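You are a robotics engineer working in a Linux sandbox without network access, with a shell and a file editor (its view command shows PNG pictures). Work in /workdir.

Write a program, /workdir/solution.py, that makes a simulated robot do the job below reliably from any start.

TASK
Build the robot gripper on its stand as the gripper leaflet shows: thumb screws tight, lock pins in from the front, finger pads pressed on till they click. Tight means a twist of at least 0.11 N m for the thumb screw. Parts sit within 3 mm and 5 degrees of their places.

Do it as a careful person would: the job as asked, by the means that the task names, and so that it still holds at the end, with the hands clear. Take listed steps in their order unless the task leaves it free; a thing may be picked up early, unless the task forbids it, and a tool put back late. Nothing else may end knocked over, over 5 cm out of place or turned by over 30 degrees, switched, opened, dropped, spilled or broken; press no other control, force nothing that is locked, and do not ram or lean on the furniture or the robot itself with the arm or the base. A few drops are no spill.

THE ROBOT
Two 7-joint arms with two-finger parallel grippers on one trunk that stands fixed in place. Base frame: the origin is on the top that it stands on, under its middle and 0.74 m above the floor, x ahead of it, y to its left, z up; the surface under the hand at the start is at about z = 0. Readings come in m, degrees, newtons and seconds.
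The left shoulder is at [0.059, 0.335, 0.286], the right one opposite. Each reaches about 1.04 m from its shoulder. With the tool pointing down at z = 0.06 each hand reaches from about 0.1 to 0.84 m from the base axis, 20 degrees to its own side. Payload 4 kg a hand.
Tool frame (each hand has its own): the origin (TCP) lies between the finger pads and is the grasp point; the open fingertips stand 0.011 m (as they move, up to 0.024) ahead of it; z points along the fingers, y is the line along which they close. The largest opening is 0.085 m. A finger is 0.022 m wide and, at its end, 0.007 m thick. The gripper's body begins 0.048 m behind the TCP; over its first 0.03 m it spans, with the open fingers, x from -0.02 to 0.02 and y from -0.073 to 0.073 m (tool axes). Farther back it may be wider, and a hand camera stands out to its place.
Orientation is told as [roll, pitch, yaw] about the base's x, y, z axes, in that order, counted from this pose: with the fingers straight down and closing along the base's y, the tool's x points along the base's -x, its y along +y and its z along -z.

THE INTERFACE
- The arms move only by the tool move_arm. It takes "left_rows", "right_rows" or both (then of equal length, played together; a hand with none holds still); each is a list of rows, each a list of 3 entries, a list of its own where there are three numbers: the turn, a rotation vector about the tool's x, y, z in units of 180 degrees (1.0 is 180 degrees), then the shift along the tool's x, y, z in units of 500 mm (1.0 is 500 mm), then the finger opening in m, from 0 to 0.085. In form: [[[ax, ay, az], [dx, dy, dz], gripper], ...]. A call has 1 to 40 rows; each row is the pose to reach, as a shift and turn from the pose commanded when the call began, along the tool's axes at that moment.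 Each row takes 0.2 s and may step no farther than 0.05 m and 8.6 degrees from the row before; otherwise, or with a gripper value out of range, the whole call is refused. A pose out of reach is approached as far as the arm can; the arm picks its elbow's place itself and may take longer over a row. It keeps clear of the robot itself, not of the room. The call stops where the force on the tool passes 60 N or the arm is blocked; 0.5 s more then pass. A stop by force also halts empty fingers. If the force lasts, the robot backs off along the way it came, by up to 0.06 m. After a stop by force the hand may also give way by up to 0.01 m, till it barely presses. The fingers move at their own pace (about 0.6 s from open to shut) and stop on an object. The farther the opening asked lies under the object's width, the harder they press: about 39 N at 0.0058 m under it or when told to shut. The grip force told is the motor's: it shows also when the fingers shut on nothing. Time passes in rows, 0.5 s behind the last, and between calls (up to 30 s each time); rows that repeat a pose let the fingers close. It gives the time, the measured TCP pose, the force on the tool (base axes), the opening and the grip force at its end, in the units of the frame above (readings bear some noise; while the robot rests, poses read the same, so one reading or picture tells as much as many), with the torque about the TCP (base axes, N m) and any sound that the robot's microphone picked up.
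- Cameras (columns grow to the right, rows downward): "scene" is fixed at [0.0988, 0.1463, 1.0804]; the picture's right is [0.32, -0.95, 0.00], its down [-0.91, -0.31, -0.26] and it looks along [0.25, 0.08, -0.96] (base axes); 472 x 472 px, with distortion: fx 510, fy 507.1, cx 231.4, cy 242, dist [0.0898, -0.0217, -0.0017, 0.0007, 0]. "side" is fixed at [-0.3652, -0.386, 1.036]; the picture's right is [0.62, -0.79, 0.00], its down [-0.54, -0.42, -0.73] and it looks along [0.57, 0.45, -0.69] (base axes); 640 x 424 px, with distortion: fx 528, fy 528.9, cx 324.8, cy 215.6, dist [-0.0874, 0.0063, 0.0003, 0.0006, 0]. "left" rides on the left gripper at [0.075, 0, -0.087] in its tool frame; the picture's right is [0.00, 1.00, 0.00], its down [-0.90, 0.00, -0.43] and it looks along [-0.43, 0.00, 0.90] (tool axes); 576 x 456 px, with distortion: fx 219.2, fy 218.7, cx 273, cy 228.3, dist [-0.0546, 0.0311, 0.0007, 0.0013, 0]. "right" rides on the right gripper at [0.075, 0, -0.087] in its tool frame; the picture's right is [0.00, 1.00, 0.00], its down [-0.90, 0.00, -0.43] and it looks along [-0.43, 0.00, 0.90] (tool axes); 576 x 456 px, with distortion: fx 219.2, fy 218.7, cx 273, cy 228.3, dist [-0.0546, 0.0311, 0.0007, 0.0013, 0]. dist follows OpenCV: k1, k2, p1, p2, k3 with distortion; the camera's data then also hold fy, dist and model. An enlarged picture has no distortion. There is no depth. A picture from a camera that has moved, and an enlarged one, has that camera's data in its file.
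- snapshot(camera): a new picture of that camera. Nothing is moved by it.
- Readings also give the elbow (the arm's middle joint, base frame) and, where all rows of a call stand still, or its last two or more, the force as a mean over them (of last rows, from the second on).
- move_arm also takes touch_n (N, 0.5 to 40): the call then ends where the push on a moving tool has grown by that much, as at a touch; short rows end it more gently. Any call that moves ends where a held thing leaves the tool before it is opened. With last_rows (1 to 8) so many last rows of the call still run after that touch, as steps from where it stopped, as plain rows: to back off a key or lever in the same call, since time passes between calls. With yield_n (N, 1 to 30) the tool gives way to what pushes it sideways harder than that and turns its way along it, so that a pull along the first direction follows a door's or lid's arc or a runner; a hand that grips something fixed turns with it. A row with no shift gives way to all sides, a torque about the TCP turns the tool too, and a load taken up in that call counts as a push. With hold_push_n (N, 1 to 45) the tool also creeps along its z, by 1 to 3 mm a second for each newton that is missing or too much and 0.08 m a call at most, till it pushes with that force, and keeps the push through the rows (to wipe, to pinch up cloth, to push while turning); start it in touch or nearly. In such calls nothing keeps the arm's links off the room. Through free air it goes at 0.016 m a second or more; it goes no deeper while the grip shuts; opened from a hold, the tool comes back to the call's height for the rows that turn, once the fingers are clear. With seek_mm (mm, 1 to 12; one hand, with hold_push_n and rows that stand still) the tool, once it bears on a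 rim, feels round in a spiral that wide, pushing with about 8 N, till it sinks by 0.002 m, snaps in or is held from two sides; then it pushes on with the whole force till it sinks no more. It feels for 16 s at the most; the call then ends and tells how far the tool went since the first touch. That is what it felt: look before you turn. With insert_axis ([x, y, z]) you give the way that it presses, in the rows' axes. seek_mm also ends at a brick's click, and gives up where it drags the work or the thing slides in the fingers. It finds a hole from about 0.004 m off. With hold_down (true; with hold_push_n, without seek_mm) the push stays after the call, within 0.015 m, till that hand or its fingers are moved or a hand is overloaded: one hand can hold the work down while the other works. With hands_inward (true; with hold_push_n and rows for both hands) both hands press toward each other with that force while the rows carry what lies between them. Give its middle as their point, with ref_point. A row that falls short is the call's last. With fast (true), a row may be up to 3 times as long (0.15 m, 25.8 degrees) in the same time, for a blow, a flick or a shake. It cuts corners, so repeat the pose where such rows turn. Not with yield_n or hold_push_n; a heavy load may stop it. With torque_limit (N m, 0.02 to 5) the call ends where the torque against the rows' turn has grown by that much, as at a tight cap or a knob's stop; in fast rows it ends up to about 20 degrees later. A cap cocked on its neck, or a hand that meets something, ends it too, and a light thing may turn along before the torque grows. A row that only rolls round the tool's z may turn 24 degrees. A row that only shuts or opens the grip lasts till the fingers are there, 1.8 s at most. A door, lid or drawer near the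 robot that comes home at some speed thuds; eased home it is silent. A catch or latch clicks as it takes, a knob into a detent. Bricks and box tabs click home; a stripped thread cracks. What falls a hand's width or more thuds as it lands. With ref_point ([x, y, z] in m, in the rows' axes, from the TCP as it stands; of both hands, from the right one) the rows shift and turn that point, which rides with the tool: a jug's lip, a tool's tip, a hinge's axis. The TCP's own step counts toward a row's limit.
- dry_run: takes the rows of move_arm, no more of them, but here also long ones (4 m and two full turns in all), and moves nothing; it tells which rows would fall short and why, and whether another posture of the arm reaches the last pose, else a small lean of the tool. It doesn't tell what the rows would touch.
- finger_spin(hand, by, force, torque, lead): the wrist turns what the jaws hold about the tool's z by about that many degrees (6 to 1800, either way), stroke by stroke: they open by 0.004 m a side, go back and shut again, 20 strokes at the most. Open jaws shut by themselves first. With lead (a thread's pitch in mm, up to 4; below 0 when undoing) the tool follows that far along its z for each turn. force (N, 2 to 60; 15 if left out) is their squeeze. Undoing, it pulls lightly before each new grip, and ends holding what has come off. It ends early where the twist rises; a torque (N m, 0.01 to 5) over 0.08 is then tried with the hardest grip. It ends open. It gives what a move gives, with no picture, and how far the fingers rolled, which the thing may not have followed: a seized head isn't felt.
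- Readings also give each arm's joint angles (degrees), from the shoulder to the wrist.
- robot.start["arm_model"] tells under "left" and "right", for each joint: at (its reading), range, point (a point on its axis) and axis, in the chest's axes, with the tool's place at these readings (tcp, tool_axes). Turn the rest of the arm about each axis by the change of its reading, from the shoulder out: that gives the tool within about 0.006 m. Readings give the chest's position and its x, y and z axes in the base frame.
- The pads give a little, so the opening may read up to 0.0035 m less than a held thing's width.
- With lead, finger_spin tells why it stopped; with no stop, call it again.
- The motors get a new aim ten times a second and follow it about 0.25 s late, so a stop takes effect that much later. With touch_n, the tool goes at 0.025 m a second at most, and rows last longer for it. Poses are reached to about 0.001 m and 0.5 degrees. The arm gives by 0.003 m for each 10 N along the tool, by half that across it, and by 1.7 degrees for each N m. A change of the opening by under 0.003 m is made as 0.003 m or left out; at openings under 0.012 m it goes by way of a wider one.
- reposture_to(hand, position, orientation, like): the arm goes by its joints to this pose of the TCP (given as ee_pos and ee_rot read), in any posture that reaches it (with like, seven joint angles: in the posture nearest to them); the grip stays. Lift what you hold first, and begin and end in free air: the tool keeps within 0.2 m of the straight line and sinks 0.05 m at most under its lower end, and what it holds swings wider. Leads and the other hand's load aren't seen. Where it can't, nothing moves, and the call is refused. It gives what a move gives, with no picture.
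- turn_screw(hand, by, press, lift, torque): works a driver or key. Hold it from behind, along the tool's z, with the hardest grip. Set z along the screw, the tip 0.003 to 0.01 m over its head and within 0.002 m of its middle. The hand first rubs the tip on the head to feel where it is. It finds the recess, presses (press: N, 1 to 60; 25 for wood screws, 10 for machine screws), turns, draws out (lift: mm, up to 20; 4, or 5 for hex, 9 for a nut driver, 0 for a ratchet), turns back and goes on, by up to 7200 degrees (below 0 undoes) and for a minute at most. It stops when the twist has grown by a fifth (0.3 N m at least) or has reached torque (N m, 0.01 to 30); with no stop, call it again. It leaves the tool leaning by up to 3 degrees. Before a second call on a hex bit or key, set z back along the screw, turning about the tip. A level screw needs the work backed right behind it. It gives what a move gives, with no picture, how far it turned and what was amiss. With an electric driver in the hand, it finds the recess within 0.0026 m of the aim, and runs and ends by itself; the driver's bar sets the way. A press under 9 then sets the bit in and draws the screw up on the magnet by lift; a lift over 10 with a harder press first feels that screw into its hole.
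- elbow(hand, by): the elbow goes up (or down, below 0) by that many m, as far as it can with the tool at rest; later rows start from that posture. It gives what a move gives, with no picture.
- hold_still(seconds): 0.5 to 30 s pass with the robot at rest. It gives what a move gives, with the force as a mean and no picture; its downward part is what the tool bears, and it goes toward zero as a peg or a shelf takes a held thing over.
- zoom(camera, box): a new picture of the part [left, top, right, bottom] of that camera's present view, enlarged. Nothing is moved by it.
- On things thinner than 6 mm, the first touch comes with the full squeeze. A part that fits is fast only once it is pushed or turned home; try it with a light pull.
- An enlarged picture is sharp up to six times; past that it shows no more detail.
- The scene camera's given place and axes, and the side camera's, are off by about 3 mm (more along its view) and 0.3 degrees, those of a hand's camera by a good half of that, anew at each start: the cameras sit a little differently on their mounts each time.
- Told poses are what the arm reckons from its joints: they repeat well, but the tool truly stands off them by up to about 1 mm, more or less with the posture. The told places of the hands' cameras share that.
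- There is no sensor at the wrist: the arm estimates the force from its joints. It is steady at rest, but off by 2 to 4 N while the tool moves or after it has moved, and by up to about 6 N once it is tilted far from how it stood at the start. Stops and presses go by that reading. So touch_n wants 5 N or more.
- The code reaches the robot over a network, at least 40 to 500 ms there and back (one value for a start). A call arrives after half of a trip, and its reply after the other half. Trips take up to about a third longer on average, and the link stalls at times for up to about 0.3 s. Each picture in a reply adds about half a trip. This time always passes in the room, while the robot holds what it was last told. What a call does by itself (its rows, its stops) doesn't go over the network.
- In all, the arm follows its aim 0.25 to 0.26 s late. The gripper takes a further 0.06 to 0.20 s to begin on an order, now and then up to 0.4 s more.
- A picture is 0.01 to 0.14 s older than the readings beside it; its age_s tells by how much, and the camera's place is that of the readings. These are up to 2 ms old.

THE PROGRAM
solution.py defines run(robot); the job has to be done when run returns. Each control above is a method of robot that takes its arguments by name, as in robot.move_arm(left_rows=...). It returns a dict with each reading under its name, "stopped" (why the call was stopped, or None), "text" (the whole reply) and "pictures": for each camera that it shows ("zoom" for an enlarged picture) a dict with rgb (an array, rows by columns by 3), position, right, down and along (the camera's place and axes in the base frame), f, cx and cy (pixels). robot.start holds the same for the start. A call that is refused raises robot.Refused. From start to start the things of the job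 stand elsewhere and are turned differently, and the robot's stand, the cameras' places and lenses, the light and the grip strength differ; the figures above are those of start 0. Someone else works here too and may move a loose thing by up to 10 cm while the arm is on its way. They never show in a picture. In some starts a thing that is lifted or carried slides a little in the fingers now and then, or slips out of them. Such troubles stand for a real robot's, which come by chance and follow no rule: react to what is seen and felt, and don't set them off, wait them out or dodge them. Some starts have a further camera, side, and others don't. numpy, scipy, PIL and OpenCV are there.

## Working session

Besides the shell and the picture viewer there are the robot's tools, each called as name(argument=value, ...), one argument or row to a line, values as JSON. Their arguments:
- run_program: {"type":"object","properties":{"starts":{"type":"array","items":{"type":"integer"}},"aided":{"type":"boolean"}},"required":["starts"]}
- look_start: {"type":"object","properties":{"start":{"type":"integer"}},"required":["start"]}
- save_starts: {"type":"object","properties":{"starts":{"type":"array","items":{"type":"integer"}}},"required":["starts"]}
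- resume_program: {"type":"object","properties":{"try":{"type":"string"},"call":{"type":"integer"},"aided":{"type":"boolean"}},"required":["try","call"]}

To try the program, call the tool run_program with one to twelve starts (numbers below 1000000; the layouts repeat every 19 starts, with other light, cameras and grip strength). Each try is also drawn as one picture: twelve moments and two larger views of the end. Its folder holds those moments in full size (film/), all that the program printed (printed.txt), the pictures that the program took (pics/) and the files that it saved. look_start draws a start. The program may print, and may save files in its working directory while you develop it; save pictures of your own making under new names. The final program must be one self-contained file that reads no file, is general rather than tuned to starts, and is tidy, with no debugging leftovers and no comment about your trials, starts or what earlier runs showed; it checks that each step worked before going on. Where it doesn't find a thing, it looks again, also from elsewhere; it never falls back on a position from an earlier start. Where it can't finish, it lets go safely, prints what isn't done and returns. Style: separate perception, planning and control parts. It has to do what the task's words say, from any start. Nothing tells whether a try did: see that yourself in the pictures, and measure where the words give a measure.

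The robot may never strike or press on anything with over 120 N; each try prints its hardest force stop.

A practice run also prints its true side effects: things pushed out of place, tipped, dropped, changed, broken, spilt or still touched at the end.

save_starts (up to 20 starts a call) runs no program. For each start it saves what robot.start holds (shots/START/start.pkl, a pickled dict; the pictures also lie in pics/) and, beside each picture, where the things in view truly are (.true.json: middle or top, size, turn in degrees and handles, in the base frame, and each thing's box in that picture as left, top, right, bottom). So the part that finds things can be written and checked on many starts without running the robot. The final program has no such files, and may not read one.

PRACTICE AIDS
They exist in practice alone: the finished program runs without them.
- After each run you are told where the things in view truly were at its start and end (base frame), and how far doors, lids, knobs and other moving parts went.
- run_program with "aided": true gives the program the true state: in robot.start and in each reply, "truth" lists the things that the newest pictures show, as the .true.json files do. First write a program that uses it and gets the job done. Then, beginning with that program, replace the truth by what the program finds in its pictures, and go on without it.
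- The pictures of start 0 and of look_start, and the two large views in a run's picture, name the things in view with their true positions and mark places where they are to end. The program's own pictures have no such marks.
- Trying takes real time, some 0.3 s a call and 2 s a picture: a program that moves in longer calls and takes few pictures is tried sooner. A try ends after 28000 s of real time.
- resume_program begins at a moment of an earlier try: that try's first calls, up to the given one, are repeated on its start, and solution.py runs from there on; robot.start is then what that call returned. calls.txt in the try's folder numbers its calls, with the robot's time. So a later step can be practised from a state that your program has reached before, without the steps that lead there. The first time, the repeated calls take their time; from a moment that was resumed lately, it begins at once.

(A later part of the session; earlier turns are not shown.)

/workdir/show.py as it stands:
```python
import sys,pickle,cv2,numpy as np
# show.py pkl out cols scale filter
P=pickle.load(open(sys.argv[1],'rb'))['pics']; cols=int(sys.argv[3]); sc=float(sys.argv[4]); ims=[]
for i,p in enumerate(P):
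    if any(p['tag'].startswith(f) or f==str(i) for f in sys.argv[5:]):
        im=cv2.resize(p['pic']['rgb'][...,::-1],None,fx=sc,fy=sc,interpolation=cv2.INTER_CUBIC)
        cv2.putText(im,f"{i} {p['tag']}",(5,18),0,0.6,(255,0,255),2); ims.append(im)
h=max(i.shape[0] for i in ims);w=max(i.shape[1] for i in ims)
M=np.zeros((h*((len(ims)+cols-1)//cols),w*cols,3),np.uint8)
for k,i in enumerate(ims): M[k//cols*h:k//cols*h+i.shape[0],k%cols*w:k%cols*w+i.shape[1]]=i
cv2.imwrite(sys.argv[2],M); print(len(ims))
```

View /workdir/tmp/a.png

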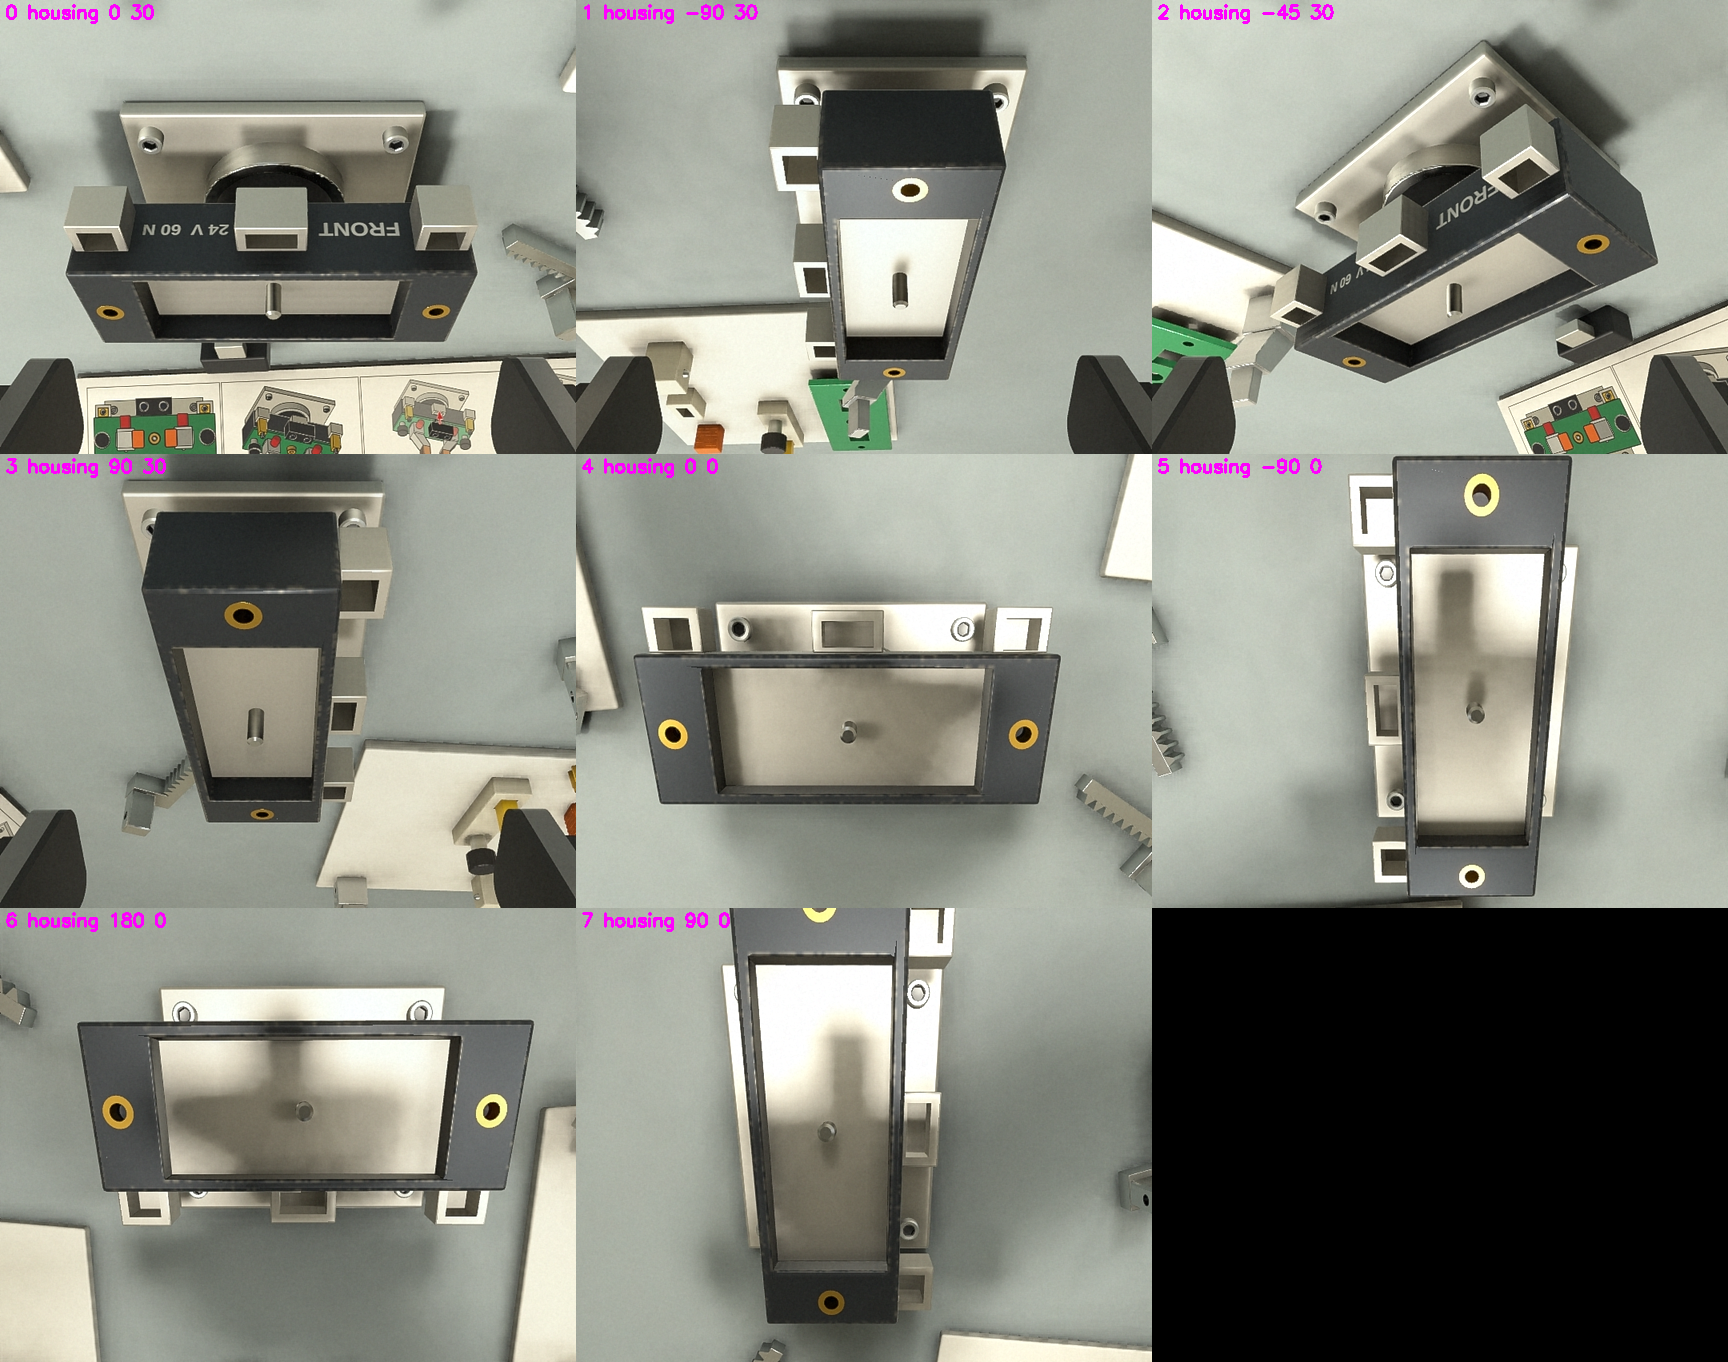

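View /workdir/tmp/b.png

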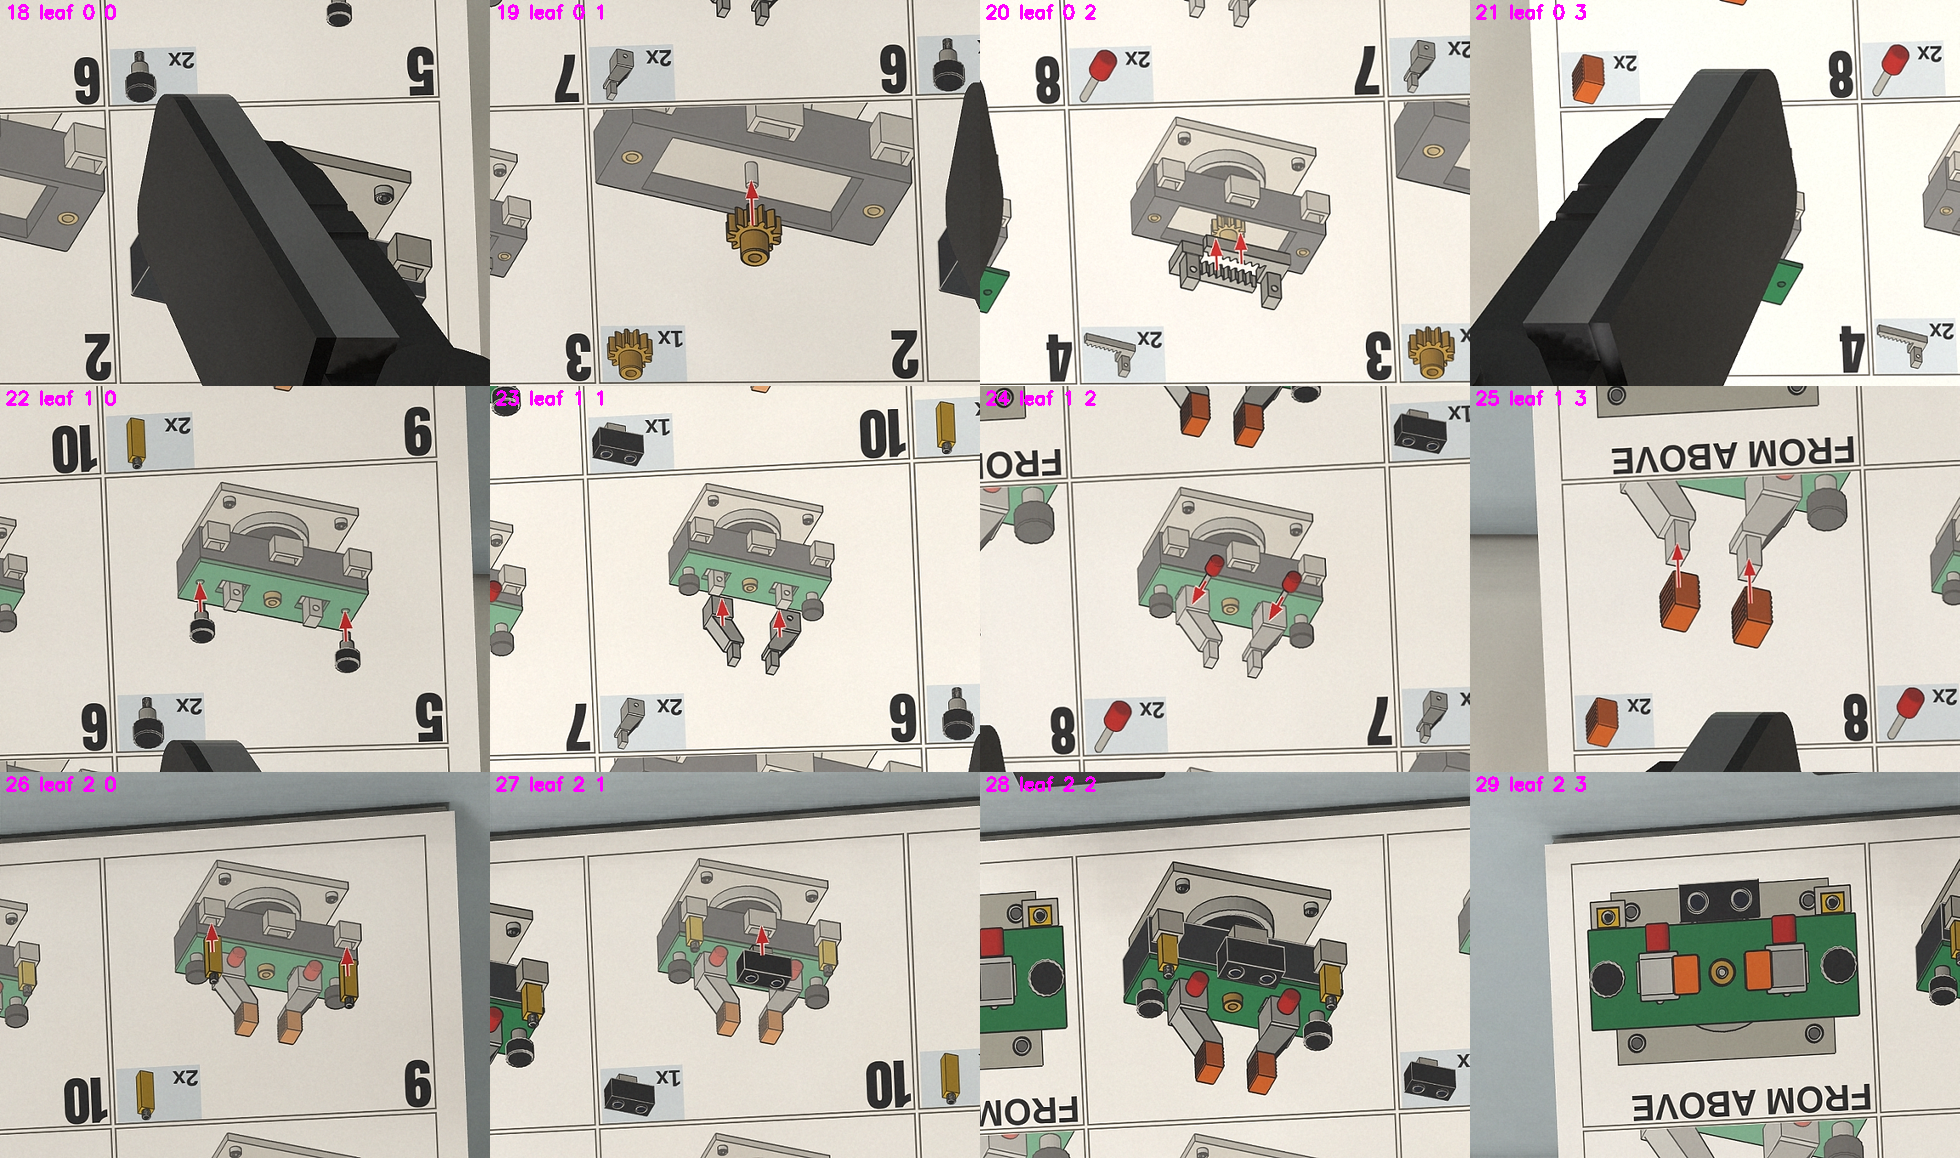

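```bash
cd /workdir; python show.py runs/006_start9/x.pkl tmp/a.png 3 1.1 rack finger; python show.py runs/006_start9/x.pkl tmp/b.png 4 0.85 camera pinion screw pin pad;python show.py runs/004_start9/x.pkl tmp/c.png 4 0.85 8 9 11 12 14 15 17 18 20 21 23 24
```

```text
9
13
12
```

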